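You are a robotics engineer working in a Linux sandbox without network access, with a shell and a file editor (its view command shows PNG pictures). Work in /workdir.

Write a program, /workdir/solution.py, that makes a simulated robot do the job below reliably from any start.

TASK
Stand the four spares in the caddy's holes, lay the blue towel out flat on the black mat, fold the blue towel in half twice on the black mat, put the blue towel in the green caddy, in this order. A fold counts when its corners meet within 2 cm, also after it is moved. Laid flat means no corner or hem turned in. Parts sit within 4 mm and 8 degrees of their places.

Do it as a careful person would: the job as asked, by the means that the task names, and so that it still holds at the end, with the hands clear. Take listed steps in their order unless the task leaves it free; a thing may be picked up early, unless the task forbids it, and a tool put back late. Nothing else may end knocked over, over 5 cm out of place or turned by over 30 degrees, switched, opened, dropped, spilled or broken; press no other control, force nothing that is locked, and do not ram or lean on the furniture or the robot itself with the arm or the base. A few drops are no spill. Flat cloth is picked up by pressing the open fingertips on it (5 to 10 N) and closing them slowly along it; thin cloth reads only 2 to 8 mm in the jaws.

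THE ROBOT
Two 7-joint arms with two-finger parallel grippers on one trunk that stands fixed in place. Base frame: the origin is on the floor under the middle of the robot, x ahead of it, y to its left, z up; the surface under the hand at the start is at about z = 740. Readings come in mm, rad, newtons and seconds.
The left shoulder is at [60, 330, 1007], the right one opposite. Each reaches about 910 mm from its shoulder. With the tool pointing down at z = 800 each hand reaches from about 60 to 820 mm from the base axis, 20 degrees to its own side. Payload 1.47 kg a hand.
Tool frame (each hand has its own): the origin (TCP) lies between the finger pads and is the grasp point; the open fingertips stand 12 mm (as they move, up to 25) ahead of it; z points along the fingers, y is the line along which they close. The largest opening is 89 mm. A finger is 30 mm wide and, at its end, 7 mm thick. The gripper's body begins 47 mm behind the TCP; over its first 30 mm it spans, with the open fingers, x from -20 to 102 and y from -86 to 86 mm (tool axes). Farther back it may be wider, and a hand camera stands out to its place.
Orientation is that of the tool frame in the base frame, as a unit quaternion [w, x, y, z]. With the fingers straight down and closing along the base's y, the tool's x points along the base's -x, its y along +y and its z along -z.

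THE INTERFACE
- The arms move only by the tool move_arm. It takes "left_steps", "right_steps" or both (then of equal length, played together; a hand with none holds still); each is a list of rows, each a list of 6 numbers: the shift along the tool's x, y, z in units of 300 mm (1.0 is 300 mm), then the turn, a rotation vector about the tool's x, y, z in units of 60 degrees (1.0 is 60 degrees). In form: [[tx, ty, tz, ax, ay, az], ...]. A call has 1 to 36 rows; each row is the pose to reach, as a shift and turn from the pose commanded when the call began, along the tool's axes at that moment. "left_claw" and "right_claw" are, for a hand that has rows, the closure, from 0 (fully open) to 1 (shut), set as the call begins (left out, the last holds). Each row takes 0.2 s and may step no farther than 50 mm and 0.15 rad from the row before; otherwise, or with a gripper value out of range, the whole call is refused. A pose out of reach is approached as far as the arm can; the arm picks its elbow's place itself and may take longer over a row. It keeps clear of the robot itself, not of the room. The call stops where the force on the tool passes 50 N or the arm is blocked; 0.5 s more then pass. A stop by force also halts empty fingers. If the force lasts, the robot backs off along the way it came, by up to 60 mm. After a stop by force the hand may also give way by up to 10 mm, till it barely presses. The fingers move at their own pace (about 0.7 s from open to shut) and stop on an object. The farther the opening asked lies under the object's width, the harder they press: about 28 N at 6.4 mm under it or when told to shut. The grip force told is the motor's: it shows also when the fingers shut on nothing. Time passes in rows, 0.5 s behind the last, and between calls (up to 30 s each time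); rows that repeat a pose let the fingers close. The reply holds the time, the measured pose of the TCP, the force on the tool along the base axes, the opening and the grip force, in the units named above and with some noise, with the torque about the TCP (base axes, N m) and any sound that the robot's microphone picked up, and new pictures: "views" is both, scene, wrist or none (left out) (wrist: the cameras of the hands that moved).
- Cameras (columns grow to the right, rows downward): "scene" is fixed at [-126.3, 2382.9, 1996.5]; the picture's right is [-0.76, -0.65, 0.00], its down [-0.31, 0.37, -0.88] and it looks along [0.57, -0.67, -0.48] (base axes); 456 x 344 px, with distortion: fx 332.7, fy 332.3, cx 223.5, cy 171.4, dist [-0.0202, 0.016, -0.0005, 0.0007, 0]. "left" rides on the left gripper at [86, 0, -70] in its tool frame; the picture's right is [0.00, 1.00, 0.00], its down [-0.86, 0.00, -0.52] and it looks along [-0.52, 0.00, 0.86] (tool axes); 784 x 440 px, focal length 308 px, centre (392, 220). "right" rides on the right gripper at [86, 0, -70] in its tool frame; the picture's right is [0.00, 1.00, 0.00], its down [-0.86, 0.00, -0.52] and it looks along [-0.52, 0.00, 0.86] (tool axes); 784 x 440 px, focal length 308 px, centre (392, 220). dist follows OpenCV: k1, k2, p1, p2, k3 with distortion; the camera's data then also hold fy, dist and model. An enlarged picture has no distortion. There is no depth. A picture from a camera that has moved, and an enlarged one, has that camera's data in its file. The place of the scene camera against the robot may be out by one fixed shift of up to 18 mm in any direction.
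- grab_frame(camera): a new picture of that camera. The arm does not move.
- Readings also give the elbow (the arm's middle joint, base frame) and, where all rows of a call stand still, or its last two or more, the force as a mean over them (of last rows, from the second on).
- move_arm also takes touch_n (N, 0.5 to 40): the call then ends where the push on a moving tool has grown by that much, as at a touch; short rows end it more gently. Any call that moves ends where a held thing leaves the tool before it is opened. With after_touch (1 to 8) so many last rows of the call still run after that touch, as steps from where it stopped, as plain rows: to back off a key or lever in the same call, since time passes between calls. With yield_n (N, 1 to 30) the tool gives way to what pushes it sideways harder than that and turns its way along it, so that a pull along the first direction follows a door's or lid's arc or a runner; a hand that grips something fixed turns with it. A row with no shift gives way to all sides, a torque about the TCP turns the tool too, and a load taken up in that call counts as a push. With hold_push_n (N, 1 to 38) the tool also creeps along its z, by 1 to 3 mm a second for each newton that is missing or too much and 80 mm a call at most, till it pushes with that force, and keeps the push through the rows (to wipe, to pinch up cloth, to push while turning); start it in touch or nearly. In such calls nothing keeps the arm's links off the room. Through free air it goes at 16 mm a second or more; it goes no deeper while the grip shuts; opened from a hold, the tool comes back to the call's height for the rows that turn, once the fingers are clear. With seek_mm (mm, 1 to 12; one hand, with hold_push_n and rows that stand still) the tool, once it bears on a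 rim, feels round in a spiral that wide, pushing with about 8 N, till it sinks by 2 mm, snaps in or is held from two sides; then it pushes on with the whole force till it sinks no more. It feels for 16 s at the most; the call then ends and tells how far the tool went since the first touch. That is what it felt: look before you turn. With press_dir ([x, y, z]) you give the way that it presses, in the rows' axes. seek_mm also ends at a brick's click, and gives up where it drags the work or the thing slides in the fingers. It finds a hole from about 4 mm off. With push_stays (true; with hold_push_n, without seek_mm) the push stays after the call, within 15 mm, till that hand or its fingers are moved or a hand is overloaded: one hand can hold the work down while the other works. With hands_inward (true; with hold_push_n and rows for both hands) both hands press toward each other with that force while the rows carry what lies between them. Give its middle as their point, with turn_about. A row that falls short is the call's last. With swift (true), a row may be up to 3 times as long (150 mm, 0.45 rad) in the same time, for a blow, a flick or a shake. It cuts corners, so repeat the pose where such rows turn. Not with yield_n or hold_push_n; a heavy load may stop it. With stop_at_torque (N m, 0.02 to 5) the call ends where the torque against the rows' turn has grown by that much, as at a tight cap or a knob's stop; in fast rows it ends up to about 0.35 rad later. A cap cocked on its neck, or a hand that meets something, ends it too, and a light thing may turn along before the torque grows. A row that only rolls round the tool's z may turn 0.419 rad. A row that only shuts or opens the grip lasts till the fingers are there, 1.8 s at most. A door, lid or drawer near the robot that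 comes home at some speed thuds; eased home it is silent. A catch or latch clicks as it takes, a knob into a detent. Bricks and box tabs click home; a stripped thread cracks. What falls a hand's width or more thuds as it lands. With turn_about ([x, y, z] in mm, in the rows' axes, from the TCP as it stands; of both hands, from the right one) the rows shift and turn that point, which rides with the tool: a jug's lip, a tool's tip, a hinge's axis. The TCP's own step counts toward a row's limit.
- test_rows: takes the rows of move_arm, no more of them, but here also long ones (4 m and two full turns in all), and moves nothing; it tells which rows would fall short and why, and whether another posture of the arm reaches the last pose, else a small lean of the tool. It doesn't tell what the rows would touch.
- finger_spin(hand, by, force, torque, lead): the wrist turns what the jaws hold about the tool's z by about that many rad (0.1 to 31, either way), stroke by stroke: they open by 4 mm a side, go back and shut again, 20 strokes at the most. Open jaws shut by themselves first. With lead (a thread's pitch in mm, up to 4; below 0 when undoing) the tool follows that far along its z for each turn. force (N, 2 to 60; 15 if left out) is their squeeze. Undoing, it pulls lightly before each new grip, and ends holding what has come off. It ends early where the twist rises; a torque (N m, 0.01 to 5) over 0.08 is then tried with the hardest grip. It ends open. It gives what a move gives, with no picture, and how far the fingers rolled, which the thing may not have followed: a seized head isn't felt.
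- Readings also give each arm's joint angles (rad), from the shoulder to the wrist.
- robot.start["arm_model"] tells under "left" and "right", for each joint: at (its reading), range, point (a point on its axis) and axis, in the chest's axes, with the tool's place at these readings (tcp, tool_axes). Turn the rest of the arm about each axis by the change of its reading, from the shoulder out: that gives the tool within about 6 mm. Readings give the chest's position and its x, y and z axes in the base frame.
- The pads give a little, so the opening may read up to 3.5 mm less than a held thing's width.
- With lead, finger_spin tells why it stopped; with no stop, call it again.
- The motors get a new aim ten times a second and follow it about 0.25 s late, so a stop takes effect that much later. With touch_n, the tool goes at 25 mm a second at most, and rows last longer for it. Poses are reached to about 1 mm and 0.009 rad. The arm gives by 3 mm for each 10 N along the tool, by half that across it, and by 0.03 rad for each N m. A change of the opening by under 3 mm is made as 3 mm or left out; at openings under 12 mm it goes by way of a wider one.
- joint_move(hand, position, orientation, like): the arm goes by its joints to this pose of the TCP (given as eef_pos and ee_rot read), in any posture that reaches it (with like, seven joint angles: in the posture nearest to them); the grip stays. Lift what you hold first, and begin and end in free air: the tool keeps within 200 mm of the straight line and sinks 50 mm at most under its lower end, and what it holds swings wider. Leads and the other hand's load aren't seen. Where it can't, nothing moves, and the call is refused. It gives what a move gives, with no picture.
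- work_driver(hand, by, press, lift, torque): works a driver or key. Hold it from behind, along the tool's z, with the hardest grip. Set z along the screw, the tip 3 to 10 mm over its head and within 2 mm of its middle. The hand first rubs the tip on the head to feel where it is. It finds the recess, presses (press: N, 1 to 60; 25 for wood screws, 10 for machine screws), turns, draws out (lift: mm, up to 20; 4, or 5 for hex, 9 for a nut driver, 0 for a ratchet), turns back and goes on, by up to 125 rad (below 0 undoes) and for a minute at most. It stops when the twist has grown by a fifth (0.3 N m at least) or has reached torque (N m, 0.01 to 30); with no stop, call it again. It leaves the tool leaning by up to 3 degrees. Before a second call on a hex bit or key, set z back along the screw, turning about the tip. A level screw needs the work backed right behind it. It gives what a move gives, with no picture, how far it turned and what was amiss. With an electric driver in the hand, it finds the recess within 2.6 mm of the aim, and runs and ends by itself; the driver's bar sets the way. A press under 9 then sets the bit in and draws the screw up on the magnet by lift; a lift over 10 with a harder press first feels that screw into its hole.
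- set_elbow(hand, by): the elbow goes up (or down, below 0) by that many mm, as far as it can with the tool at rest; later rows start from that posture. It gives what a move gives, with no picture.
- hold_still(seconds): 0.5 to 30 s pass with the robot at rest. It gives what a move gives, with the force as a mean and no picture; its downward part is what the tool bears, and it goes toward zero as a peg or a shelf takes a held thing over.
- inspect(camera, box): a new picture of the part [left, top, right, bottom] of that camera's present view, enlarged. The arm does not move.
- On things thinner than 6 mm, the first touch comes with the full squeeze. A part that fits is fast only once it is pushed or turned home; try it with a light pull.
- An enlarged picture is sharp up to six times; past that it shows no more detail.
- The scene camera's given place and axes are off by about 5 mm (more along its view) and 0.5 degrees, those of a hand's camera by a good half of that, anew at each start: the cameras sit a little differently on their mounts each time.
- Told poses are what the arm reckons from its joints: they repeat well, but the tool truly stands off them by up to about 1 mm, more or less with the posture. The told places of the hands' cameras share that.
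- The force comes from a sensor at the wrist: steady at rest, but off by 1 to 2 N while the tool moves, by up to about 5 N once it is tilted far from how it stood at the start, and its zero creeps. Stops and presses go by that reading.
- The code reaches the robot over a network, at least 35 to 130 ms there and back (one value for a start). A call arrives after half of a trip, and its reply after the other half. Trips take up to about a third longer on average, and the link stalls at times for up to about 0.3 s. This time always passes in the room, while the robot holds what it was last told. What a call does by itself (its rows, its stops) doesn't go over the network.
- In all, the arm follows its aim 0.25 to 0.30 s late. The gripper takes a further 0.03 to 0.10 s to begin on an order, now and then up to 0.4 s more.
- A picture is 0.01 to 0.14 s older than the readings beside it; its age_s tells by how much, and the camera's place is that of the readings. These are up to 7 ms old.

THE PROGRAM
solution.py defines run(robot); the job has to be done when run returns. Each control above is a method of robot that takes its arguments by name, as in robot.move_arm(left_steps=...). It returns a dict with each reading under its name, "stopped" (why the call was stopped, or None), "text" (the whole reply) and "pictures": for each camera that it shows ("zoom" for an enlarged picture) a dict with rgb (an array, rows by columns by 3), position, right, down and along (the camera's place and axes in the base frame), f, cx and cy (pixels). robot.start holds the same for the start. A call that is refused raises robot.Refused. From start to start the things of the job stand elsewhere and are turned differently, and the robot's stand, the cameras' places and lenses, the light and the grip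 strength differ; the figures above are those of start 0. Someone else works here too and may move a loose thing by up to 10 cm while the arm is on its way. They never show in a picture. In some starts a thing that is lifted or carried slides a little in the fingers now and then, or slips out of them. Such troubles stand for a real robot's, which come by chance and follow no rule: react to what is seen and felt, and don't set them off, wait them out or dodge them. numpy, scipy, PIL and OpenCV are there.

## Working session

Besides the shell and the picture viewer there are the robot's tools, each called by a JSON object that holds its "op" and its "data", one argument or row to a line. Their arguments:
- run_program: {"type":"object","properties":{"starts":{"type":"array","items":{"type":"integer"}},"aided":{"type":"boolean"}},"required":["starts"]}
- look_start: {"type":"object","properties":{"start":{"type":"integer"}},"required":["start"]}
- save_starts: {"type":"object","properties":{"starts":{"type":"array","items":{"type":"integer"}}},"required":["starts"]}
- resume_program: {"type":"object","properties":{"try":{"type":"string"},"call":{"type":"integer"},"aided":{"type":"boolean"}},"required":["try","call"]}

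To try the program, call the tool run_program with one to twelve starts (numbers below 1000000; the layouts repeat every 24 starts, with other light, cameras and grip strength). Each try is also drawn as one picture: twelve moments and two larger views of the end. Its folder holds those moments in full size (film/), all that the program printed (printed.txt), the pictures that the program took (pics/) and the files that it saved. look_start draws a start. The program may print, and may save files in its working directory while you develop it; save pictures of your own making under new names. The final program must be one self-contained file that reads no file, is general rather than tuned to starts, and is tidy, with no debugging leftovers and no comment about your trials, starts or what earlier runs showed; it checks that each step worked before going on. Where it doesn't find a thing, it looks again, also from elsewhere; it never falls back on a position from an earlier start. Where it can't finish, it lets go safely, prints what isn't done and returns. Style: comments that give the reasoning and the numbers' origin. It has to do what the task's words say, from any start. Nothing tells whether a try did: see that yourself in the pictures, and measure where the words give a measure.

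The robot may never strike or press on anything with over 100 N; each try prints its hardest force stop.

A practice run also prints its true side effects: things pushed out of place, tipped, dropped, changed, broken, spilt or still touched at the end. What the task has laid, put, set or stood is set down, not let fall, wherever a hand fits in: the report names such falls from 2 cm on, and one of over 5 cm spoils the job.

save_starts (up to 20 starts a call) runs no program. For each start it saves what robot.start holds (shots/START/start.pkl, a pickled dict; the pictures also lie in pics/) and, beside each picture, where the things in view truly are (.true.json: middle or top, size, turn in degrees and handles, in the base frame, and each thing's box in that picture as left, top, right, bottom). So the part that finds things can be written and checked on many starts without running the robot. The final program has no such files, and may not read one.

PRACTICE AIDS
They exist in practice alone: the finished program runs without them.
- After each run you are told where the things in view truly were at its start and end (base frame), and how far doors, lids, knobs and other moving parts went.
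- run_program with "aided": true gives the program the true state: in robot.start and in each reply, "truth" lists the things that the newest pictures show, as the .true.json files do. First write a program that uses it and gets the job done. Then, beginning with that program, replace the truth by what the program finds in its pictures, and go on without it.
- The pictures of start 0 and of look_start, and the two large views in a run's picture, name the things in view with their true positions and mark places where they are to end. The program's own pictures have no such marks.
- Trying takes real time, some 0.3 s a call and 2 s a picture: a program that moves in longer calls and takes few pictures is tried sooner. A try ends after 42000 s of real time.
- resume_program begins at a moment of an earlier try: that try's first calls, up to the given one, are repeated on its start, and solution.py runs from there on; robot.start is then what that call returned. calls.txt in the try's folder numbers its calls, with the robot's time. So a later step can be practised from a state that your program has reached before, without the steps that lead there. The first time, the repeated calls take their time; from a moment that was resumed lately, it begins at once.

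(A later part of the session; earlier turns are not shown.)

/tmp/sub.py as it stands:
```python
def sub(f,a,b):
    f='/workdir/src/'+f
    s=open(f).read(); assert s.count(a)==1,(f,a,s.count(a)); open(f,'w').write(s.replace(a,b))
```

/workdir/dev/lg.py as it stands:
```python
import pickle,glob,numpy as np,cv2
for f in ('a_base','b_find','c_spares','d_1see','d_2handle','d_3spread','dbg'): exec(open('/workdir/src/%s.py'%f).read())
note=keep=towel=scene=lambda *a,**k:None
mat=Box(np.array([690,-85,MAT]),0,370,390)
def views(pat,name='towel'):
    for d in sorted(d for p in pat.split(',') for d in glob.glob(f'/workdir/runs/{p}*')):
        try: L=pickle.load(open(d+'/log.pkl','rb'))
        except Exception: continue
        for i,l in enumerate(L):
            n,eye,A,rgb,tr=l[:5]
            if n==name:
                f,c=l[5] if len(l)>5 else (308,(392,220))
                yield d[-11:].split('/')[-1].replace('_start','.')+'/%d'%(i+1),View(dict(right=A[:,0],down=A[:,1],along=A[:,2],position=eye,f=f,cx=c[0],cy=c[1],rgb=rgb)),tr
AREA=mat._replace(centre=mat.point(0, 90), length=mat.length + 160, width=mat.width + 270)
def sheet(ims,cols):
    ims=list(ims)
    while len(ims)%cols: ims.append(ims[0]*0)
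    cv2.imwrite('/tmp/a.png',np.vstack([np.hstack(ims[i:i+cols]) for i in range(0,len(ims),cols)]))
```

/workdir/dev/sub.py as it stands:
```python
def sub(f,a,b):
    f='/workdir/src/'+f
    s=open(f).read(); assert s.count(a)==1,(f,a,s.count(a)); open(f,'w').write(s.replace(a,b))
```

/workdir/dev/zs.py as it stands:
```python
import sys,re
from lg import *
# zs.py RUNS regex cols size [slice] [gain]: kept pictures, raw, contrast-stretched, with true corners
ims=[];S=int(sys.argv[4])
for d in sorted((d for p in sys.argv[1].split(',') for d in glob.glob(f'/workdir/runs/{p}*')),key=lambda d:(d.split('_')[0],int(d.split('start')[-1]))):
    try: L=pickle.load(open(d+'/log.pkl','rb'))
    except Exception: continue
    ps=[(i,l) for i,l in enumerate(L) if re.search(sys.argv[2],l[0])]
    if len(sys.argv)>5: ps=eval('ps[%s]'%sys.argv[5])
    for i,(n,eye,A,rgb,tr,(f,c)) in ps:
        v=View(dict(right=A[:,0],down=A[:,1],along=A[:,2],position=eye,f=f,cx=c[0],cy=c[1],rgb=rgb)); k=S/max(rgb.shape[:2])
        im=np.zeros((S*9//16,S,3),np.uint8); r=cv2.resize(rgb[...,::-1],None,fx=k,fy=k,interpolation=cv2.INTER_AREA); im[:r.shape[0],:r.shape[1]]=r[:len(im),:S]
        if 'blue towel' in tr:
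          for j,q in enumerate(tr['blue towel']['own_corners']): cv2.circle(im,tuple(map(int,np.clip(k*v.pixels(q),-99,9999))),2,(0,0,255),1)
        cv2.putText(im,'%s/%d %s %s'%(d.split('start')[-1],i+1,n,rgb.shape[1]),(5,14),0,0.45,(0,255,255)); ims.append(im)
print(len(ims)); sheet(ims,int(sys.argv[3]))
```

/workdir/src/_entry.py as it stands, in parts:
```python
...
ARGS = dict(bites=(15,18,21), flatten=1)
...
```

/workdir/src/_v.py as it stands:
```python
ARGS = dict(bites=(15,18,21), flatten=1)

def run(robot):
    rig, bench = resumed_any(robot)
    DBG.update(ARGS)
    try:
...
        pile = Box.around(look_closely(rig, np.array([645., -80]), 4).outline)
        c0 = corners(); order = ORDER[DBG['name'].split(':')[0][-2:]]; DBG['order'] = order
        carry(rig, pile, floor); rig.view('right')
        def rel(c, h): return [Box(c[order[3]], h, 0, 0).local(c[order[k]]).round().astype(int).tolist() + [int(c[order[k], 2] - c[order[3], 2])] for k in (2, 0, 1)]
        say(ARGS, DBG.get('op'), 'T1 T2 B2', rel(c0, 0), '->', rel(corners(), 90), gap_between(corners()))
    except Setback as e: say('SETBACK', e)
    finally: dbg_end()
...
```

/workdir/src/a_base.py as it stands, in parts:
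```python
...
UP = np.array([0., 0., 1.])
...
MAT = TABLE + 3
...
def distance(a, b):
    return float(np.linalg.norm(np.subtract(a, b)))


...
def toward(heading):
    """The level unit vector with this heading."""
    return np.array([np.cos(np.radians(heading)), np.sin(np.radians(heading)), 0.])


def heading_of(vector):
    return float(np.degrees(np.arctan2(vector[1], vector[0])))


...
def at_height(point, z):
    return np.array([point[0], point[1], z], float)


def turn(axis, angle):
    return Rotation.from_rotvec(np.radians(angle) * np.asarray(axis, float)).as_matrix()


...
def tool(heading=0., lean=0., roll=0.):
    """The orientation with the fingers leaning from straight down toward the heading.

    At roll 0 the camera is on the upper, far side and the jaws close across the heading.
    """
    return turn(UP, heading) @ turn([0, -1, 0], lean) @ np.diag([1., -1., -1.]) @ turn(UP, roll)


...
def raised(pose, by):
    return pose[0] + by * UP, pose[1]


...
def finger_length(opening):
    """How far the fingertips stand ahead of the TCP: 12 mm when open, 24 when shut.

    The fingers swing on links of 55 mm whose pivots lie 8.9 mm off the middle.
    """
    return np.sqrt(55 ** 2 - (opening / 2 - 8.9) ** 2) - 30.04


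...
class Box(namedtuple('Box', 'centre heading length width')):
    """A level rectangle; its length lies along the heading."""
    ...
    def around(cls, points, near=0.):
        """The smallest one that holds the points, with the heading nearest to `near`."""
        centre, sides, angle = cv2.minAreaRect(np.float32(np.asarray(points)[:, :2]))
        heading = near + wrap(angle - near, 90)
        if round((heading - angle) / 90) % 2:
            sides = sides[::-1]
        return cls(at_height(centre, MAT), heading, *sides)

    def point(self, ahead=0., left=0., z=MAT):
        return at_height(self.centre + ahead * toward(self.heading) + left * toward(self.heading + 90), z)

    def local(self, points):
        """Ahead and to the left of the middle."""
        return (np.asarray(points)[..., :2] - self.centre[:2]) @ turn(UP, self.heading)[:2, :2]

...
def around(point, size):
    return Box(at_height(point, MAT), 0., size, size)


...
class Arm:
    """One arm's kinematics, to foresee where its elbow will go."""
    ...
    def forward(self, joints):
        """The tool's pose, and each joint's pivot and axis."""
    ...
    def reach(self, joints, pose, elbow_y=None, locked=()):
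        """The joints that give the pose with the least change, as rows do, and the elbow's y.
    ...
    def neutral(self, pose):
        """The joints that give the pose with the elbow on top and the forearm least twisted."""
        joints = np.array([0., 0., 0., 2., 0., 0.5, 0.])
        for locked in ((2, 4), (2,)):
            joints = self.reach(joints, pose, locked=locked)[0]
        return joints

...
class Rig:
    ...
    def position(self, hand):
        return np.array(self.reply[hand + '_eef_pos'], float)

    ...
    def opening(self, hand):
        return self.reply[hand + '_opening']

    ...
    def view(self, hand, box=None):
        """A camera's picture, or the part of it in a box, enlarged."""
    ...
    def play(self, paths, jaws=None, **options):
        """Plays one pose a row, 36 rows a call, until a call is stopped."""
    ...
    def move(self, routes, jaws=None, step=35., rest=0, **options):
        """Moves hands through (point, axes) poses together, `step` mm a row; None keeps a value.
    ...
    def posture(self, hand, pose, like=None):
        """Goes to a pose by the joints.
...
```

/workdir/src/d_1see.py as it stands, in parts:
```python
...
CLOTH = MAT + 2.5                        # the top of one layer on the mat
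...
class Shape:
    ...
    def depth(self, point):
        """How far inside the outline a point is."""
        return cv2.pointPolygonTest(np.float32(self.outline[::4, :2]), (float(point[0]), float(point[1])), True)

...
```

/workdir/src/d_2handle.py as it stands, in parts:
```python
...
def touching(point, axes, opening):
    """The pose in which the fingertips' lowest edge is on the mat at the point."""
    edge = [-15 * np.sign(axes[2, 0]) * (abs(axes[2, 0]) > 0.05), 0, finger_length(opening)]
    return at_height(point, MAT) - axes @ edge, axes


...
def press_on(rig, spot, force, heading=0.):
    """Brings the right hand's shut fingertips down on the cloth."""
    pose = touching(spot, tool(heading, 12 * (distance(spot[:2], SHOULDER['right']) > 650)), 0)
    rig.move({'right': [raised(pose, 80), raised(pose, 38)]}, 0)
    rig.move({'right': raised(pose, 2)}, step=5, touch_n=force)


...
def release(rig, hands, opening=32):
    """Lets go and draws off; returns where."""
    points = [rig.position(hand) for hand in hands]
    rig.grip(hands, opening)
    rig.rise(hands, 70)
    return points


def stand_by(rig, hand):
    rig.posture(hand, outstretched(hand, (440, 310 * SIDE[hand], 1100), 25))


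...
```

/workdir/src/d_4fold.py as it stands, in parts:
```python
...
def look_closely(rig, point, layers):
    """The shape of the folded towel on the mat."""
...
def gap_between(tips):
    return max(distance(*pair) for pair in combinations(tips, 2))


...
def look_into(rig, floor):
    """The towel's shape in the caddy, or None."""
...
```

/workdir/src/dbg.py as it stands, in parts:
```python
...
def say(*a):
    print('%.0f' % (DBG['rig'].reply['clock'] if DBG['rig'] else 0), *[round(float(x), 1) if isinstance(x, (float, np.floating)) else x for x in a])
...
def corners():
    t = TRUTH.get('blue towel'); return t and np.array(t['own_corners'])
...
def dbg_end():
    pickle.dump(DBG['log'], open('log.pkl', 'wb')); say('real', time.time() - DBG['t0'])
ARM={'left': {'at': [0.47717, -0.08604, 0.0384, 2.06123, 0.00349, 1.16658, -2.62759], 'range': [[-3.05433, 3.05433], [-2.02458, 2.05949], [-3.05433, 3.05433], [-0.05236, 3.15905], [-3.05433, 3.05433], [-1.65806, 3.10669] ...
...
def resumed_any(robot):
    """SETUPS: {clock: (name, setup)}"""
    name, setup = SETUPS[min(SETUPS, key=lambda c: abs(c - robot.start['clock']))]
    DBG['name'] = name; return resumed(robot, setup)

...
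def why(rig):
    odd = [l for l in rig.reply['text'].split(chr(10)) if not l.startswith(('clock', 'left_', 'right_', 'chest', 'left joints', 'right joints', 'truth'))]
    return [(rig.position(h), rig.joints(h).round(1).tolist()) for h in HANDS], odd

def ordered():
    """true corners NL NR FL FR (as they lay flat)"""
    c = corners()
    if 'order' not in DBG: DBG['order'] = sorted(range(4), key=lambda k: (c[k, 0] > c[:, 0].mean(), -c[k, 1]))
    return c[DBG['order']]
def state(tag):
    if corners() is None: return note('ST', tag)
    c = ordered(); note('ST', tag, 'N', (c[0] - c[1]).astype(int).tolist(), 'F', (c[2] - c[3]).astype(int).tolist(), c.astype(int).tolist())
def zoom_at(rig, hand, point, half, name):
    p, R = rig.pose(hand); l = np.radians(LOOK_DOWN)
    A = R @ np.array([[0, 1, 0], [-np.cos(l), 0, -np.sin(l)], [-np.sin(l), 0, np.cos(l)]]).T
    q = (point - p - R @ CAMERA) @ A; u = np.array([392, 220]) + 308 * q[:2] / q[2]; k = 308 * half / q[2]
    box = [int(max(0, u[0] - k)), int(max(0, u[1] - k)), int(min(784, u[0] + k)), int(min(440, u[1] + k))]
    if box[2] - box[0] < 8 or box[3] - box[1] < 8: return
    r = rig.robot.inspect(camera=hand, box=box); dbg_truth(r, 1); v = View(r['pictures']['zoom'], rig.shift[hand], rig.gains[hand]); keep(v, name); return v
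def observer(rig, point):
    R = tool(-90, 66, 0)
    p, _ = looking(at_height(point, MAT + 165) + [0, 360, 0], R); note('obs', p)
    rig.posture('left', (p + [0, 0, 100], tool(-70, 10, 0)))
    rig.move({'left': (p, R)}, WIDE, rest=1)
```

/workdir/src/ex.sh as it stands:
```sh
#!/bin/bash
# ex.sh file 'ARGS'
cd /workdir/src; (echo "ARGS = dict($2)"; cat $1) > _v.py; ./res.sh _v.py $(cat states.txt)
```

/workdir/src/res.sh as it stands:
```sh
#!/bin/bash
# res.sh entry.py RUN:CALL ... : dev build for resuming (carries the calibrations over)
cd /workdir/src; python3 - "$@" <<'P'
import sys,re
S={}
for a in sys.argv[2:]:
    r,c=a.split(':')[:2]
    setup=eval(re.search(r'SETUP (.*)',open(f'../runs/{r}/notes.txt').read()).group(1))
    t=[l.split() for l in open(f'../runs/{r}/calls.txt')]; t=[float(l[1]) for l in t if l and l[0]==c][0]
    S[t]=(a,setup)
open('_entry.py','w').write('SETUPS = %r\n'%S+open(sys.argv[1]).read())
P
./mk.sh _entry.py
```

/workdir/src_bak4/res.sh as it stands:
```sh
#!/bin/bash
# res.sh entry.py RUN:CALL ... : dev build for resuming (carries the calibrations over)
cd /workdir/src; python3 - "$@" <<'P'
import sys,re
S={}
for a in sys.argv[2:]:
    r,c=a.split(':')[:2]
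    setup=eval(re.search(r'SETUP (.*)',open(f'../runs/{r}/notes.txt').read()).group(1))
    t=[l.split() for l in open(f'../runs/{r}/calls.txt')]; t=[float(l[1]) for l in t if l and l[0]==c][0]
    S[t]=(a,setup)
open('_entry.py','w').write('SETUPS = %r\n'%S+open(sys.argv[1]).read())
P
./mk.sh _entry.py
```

```bash
cd /workdir/src; cat > x9.py <<'E'

def scrape4(rig, edge, inward, see, bite, tilts, force, lean, back=7):
    os = np.linspace(bite + back, 0, len(tilts))
    def ax(t): return turn(np.cross(inward, UP), t) @ tool(heading_of(inward) - 90, lean)
    def pin(axes, o): return axes @ [-15 * (lean > 0), -o / 2, finger_length(o)]
    pose = at_height(edge + bite * inward, CLOTH) - pin(ax(tilts[0]), os[0]), ax(tilts[0])
    rig.posture('right', (pose[0] + [-40, 0, 100], pose[1]))
    rig.move({'right': raised(pose, 28)}, os[0], rest=2)
    rig.move({'right': raised(pose, 0)}, step=5, touch_n=4)
    def press(opening, p): rig.play({'right': [p] * 2}, opening, hold_push_n=force, press_dir=(rig.axes('right').T @ -UP).tolist())
    press(None, rig.pose('right')); see('down')
    for o, n, t in zip(os, os[1:], tilts[1:]):
        P = rig.position('right') + pin(rig.axes('right'), o)
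        press(None, (P - pin(ax(t), n), ax(t))); press(n, rig.pose('right'))
        note('pin', n, rig.position('right') + pin(rig.axes('right'), rig.opening('right')) - edge, rig.reply['right_ft_force'], rig.reply['right_ft_torque'])
        if 5 < n: see('%d' % n)
    see('shut %.1f' % rig.opening('right'))

def run(robot):
    rig, bench = resumed_any(robot)
    A = ARGS
    try:
        floor = Box(np.array([648., -403.5, MAT]), 0., 237, 188)
        shape = look_closely(rig, np.array([645., -80]), 4); pile = Box.around(shape.outline)
        c0 = corners(); order = ORDER[DBG['name'].split(':')[0][-2:]]; DBG['order'] = order
        side = pile.point(pile.length / 2, A['left']); inward = -toward(pile.heading); side = side - shape.depth(side) * inward
        if A.get('see'): observer(rig, side - [20, 0, 0])
        def see(tag):
            if A.get('see'): zoom_at(rig, 'left', side + [-25, 40, 10], 50, tag)
        scrape4(rig, side, inward, see, A['bite'], A['tilts'], A['force'], A['lean'])
        rig.move({'right': (rig.position('right') + [-8, 0, 25], None)}); op = rig.opening('right'); state('scraped'); see('up')
        p = rig.position('right')
        def at(point, h, heading, lean=0): return raised(touching(point, tool(heading, lean), 0), h)
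        rig.move({'right': [at(p - [40, 0, 0], 85, 90), at(p - [60, 0, 0], 150, 90)]}, step=15, rest=2); state('hung')
        if A.get('see'): zoom_at(rig, 'left', rig.position('right') + [0, 40, -70], 110, 'hung'); stand_by(rig, 'left')
        rim = floor.width / 2
        rig.move({'right': [at(floor.point(0, 140), 150, 140), at(floor.point(0, -45), 150, 172), at(floor.point(0, -45), 100, 172)]}, step=20, rest=3); state('over'); note(why(rig))
        rig.move({'right': [at(floor.point(0, -20), 65, 172), at(floor.point(0, 15), 30, 172), at(floor.point(0, 32), 12, 172)]}, step=10); state('laid')
        release(rig, ['right'], 40); look_into(rig, floor); state('done')
        def rel(c, h): return [Box(c[order[3]], h, 0, 0).local(c[order[k]]).round().astype(int).tolist() + [int(c[order[k], 2] - c[order[3], 2])] for k in (2, 0, 1)]
        say(ARGS, op, 'T1 T2 B2', rel(c0, 0), '->', rel(corners(), 90), gap_between(corners()))
    except Setback as e: say('SETBACK', e)
    finally: dbg_end()
ORDER = {'71': [1, 2, 0, 3], '68': [3, 0, 2, 1], '69': [3, 0, 2, 1], '72': [3, 0, 2, 1], '77': [2, 1, 3, 0], '82': [2, 1, 3, 0]}
E
cd ../dev;  python3 - <<'E'
from lg import *
arm=Arm(ARM['right'],np.array(ARM['chest']))
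j=arm.neutral((np.array([640,-80,MAT+170]),tool(90)))
for y,h,hd in ((-260,170,140),(-448,170,172),(-448,120,180),(-370,35,180)):
    j,e=arm.reach(j,(np.array([648,y,MAT+h]),tool(hd))); print(j.round(2).tolist(),e)
for hd,l in ((-90,0),(-90,-10)):
    axes=turn(np.cross([-1,0,0],UP),8)@tool(hd,l); p=np.array([700,-80,MAT+20]); j=arm.neutral((p,axes)); print(j.round(2).tolist(),distance(arm.forward(j)[0],p))
E
```

```text
[0.05, 0.46, 0.08, 1.59, -0.04, 1.1, -2.3] -316.4555580456222
[-0.51, 0.51, 0.4, 1.54, -0.21, 1.13, -3.05] -403.1953253049038
[-0.74, 0.65, 0.7, 1.6, -0.46, 1.06, -3.05] -446.84640548675645
[-0.6, 0.76, 0.64, 1.69, -0.56, 0.88, -2.87] -434.78552958323735
[0.36, 1.24, 0.0, 0.65, 0.05, 1.38, 1.91] 0.006441596146761306
[0.31, 1.12, 0.0, 0.89, 0.22, 1.22, 1.8] 0.11637275282538422
```

```bash
cd /workdir/src; python3 - <<'E'
exec(open('/workdir/dev/sub.py').read())
sub('x9.py',"tool(heading_of(inward) - 90, lean)","tool(heading_of(inward) + 90, -lean)")
sub('x9.py',"[-15 * (lean > 0), -o / 2,","[15 * (lean > 0), o / 2,")
s=open('x9.py').read().replace("85, 90)","85, -90)").replace("150, 90)","150, -90)").replace("150, 140)","150, -40)").replace(", 172)",", 0)"); open('x9.py','w').write(s)
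E
./ex.sh x9.py 'left=10, bite=38, tilts=(8,8,8,8,8), force=10, lean=10, see=1'
```

```text
(no output)
```

{"op": "resume_program", "data": {
  "try": "100_start71",
  "call": 258,
  "aided": true
}}

```text
start 71: the program ran to its end; ended at 506 s after 35 calls; force stops 0; side effects: none; picture: runs/119_start71/film.png
truly, at the start (base frame, mm): grease pot middle [605.0, -60.0, 770.0], turned -112.0 degrees; oil phial middle [683.0, -120.0, 785.0], turned -62.0 degrees; plug carton middle [679.0, -190.0, 780.0], turned -114.0 degrees; tube spanner middle [659.0, -234.0, 778.0], turned -102.0 degrees; blue towel middle [727.0, 218.0, 759.0], its own corners [[699.0, 221.0, 741.0], [672.0, 152.0, 765.0], [665.0, 182.0, 772.0], [830.0, 277.0, 741.0]], 23% lying open; black mat top [690.0, -85.0, 743.0], turned -90.0 degrees; green caddy top [648.0, -405.0, 744.0], turned -90.0 degrees; green caddy middle [675.0, -405.0, 757.0], turned -90.0 degrees
truly, at the end (base frame, mm): grease pot middle [796.0, -341.0, 771.0], turned -122.0 degrees; oil phial middle [795.0, -390.0, 786.0], turned -72.0 degrees; plug carton middle [796.0, -434.0, 781.0], turned -180.0 degrees; tube spanner middle [794.0, -475.0, 779.0], turned -172.0 degrees; blue towel middle [660.0, -410.0, 759.0], its own corners [[616.0, -344.0, 745.0], [592.0, -353.0, 760.0], [590.0, -360.0, 757.0], [637.0, -359.0, 745.0]], 17% lying open; black mat top [690.0, -85.0, 743.0], turned -90.0 degrees; green caddy top [648.0, -405.0, 744.0], turned -90.0 degrees; green caddy middle [675.0, -405.0, 757.0], turned -90.0 degrees
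506 {'left': 10, 'bite': 38, 'tilts': (8, 8, 8, 8, 8), 'force': 10, 'lean': 10, 'see': 1} 6.8 T1 T2 B2 [[-1, -2, 2], [-4, -5, 6], [-5, -5, 8]] -> [[15, 21, 0], [6, 45, 15], [-1, 47, 12]] 48.5
506 real 165.5
```

{"op": "resume_program", "data": {
  "try": "108_start77",
  "call": 379,
  "aided": true
}}

```text
start 77: the program ran to its end; ended at 708 s after 6 calls; force stops 1, the hardest at 50 N; side effects: none; picture: runs/120_start77/film.png
truly, at the start (base frame, mm): grease pot middle [641.0, -32.0, 770.0], turned -106.0 degrees; oil phial middle [735.0, -223.0, 785.0], turned -78.0 degrees; plug carton middle [659.0, -211.0, 780.0], turned -124.0 degrees; tube spanner middle [610.0, -180.0, 778.0], turned -96.0 degrees; blue towel middle [727.0, 218.0, 759.0], its own corners [[699.0, 221.0, 741.0], [672.0, 152.0, 765.0], [665.0, 182.0, 772.0], [830.0, 277.0, 741.0]], 23% lying open; black mat top [690.0, -85.0, 743.0], turned -90.0 degrees; green caddy top [648.0, -405.0, 744.0], turned -90.0 degrees; green caddy middle [675.0, -405.0, 757.0], turned -90.0 degrees
truly, at the end (base frame, mm): grease pot middle [795.0, -340.0, 771.0], turned -116.0 degrees; oil phial middle [796.0, -391.0, 786.0], turned -78.0 degrees; plug carton middle [795.0, -433.0, 781.0], turned -90.0 degrees; blue towel middle [658.0, -80.0, 748.0], its own corners [[719.0, 3.0, 744.0], [721.0, 0.0, 752.0], [728.0, -1.0, 749.0], [716.0, 1.0, 746.0]], 26% lying open; black mat top [690.0, -85.0, 743.0], turned -90.0 degrees; green caddy top [648.0, -405.0, 744.0], turned -90.0 degrees; parts bin middle [948.0, 550.0, 860.0], turned -90.0 degrees; green caddy middle [675.0, -405.0, 757.0], turned -90.0 degrees
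708 SETBACK a move was stopped (stopped in row 8 (left hand): the force on the tool passed its limit at 50 N (the readings are from after the stop); the commanded pose is now the measured one)
708 real 4.9
```

```bash
cd /workdir/dev; grep -h -e pin -e " ST " ../runs/119*/notes.txt ../runs/120*/notes.txt | sed 's/N \[.*\] F \[[^]]*\]//' | cut -c1-150;  python3 zs.py 119,120 '^(down|[0-9]|shut|up|hung|in)' 4 480
```

```text
474 #13 pin 33.8 [-31.6   0.1   5. ] [3.1, -1.4, 10.1] [-0.1, -0.31, 0.01]
477 #16 pin 22.5 [-30.8  -0.5   3.8] [7.4, -1.3, 8.9] [-0.06, -0.31, 0.06]
480 #19 pin 11.2 [-33.6  -0.7   2.8] [1.5, -1.8, 11.6] [-0.12, 0.01, 0.01]
482 #22 pin 0.0 [-36.8  -1.    2.7] [5.4, -1.7, 9.3] [-0.13, -0.02, 0.04]
484 #24 ST scraped  [[667, 6, 792], [664, 6, 796], [691, -1, 779], [702, -15, 753]]
487 #26 ST hung  [[597, 5, 912], [595, 6, 915], [627, 1, 903], [645, -21, 892]]
497 #29 ST over  [[590, -460, 862], [590, -463, 865], [591, -433, 857], [617, -410, 839]]
500 #30 ST laid  [[594, -387, 782], [596, -392, 785], [597, -352, 771], [638, -355, 747]]
506 #35 ST done  [[592, -353, 760], [590, -360, 757], [616, -344, 745], [637, -359, 745]]
8
```

View /tmp/a.png

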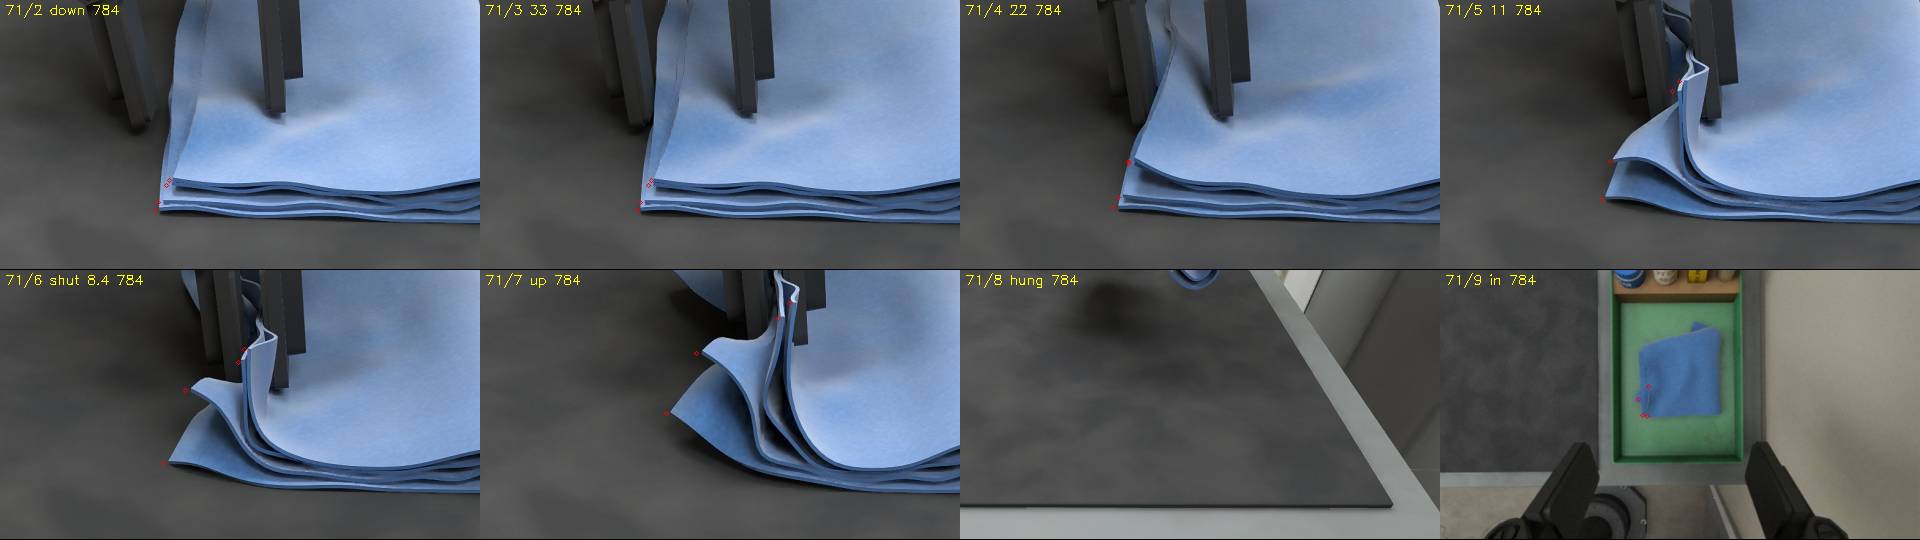

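```bash
cd /workdir/src; cat > x10.py <<'E'

def run(robot):
    rig, bench = resumed_any(robot)
    try:
        look_closely(rig, np.array([645., -80]), 4)
        order = ORDER[DBG['name'].split(':')[0][-2:]]; DBG['order'] = order
        for up, off, shift in ARGS['plan']:
            c0 = ordered(); spot = c0[1] + [*off, 0]
            press_on(rig, spot, 3)
            push = dict(hold_push_n=3, press_dir=(rig.axes('right').T @ -UP).tolist())
            rig.play({'right': [rig.pose('right')] * 2}, **push); z = rig.position('right')[2] - touching(spot, rig.axes('right'), 0)[0][2]; f0 = rig.reply['right_ft_force'][2]
            p = rig.position('right') + up * UP
            rig.move({'right': [(p, None), (p + [*shift, 0], None)]}, step=4, rest=2); f1 = rig.reply['right_ft_force'][2]; z1 = rig.position('right')[2] - touching(spot, rig.axes('right'), 0)[0][2]
            rig.move({'right': (rig.position('right') + 60 * UP, None)}, rest=2); f2 = rig.reply['right_ft_force'][2]
            rig.view('right')
            say(up, off, shift, 'z', z, z1, 'F', f0 - f2, f1 - f2, 'B1 T1 T2 B2', (ordered() - c0)[[3, 2, 0, 1], :2].astype(int).tolist())
    except Setback as e: say('SETBACK', e)
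    finally: dbg_end()
ORDER = {'71': [1, 2, 0, 3], '68': [3, 0, 2, 1], '69': [3, 0, 2, 1], '72': [3, 0, 2, 1], '77': [2, 1, 3, 0], '82': [2, 1, 3, 0]}
E
./ex.sh x10.py 'plan=[(u,(-22,-16),(s*10,0)) for u in (3,2,1,0) for s in (1,-1)]'
```

```text
(no output)
```

{"op": "resume_program", "data": {
  "try": "100_start71",
  "call": 258,
  "aided": true
}}

```text
start 71: the program ran to its end; ended at 528 s after 52 calls; force stops 0; side effects: none; picture: runs/121_start71/film.png
truly, at the start (base frame, mm): grease pot middle [605.0, -60.0, 770.0], turned -112.0 degrees; oil phial middle [683.0, -120.0, 785.0], turned -62.0 degrees; plug carton middle [679.0, -190.0, 780.0], turned -114.0 degrees; tube spanner middle [659.0, -234.0, 778.0], turned -102.0 degrees; blue towel middle [727.0, 218.0, 759.0], its own corners [[699.0, 221.0, 741.0], [672.0, 152.0, 765.0], [665.0, 182.0, 772.0], [830.0, 277.0, 741.0]], 23% lying open; black mat top [690.0, -85.0, 743.0], turned -90.0 degrees; green caddy top [648.0, -405.0, 744.0], turned -90.0 degrees; green caddy middle [675.0, -405.0, 757.0], turned -90.0 degrees
truly, at the end (base frame, mm): blue towel middle [648.0, -72.0, 747.0], its own corners [[714.0, 9.0, 747.0], [712.0, 5.0, 748.0], [708.0, 6.0, 750.0], [712.0, 12.0, 746.0]], 27% lying open; black mat top [690.0, -85.0, 743.0], turned -90.0 degrees; green caddy top [648.0, -405.0, 744.0], turned -90.0 degrees; green caddy middle [675.0, -405.0, 757.0], turned -90.0 degrees
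469 3 (-22, -16) (10, 0) z 4.5 5.9 F 1.9 0.2 B1 T1 T2 B2 [[0, 0], [1, 0], [1, -1], [2, 0]]
477 3 (-22, -16) (-10, 0) z 4.3 6.3 F 1.9 -0.1 B1 T1 T2 B2 [[0, 0], [0, 0], [-2, 1], [-4, 1]]
486 2 (-22, -16) (10, 0) z 4.2 5.1 F 2.2 1.0 B1 T1 T2 B2 [[0, 0], [1, -1], [3, -1], [5, -1]]
494 2 (-22, -16) (-10, 0) z 4.7 5.6 F 2.4 0.5 B1 T1 T2 B2 [[0, 0], [0, 0], [-3, 1], [-4, 1]]
503 1 (-22, -16) (10, 0) z 4.5 4.5 F 2.9 1.9 B1 T1 T2 B2 [[0, 0], [2, 0], [7, -1], [7, -1]]
511 1 (-22, -16) (-10, 0) z 4.6 4.2 F 2.1 2.3 B1 T1 T2 B2 [[0, 0], [0, 0], [-1, 0], [-6, 0]]
520 0 (-22, -16) (10, 0) z 4.3 4.2 F 2.8 3.0 B1 T1 T2 B2 [[0, 0], [1, 0], [3, -1], [6, -1]]
528 0 (-22, -16) (-10, 0) z 4.4 4.6 F 2.4 2.3 B1 T1 T2 B2 [[0, 0], [-2, 0], [-4, 0], [-5, 0]]
528 real 158.8
```

{"op": "resume_program", "data": {
  "try": "108_start77",
  "call": 379,
  "aided": true
}}

```text
start 77: the program ran to its end; ended at 775 s after 52 calls; force stops 0; side effects: none; picture: runs/122_start77/film.png
truly, at the start (base frame, mm): grease pot middle [641.0, -32.0, 770.0], turned -106.0 degrees; oil phial middle [735.0, -223.0, 785.0], turned -78.0 degrees; plug carton middle [659.0, -211.0, 780.0], turned -124.0 degrees; tube spanner middle [610.0, -180.0, 778.0], turned -96.0 degrees; blue towel middle [727.0, 218.0, 759.0], its own corners [[699.0, 221.0, 741.0], [672.0, 152.0, 765.0], [665.0, 182.0, 772.0], [830.0, 277.0, 741.0]], 23% lying open; black mat top [690.0, -85.0, 743.0], turned -90.0 degrees; green caddy top [648.0, -405.0, 744.0], turned -90.0 degrees; green caddy middle [675.0, -405.0, 757.0], turned -90.0 degrees
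truly, at the end (base frame, mm): grease pot middle [795.0, -340.0, 771.0], turned -116.0 degrees; oil phial middle [796.0, -391.0, 786.0], turned -78.0 degrees; blue towel middle [658.0, -79.0, 748.0], its own corners [[719.0, 3.0, 744.0], [721.0, 3.0, 751.0], [728.0, 0.0, 749.0], [715.0, 2.0, 746.0]], 26% lying open; black mat top [690.0, -85.0, 743.0], turned -90.0 degrees; green caddy top [648.0, -405.0, 744.0], turned -90.0 degrees; green caddy middle [675.0, -405.0, 757.0], turned -90.0 degrees
714 3 (-22, -16) (10, 0) z 4.7 6.6 F 2.0 0.4 B1 T1 T2 B2 [[0, 0], [0, 0], [1, 0], [6, -1]]
723 3 (-22, -16) (-10, 0) z 4.2 6.2 F 3.3 0.3 B1 T1 T2 B2 [[0, 0], [0, 0], [-1, 0], [-7, 2]]
731 2 (-22, -16) (10, 0) z 4.5 5.2 F 2.2 0.9 B1 T1 T2 B2 [[0, 0], [0, 0], [1, 0], [7, -1]]
740 2 (-22, -16) (-10, 0) z 4.5 5.4 F 2.1 0.6 B1 T1 T2 B2 [[0, 0], [0, 0], [0, 0], [-6, 2]]
749 1 (-22, -16) (10, 0) z 4.4 4.5 F 3.1 2.8 B1 T1 T2 B2 [[0, 0], [0, 0], [0, 0], [6, -1]]
757 1 (-22, -16) (-10, 0) z 4.5 4.8 F 3.4 2.2 B1 T1 T2 B2 [[0, 0], [-1, 1], [-1, 1], [-6, 1]]
766 0 (-22, -16) (10, 0) z 4.4 4.4 F 3.4 3.0 B1 T1 T2 B2 [[0, 0], [0, 0], [1, 0], [6, -1]]
774 0 (-22, -16) (-10, 0) z 4.5 4.3 F 1.8 2.4 B1 T1 T2 B2 [[0, 0], [0, 0], [-1, 0], [-6, 2]]
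774 real 163.9
```

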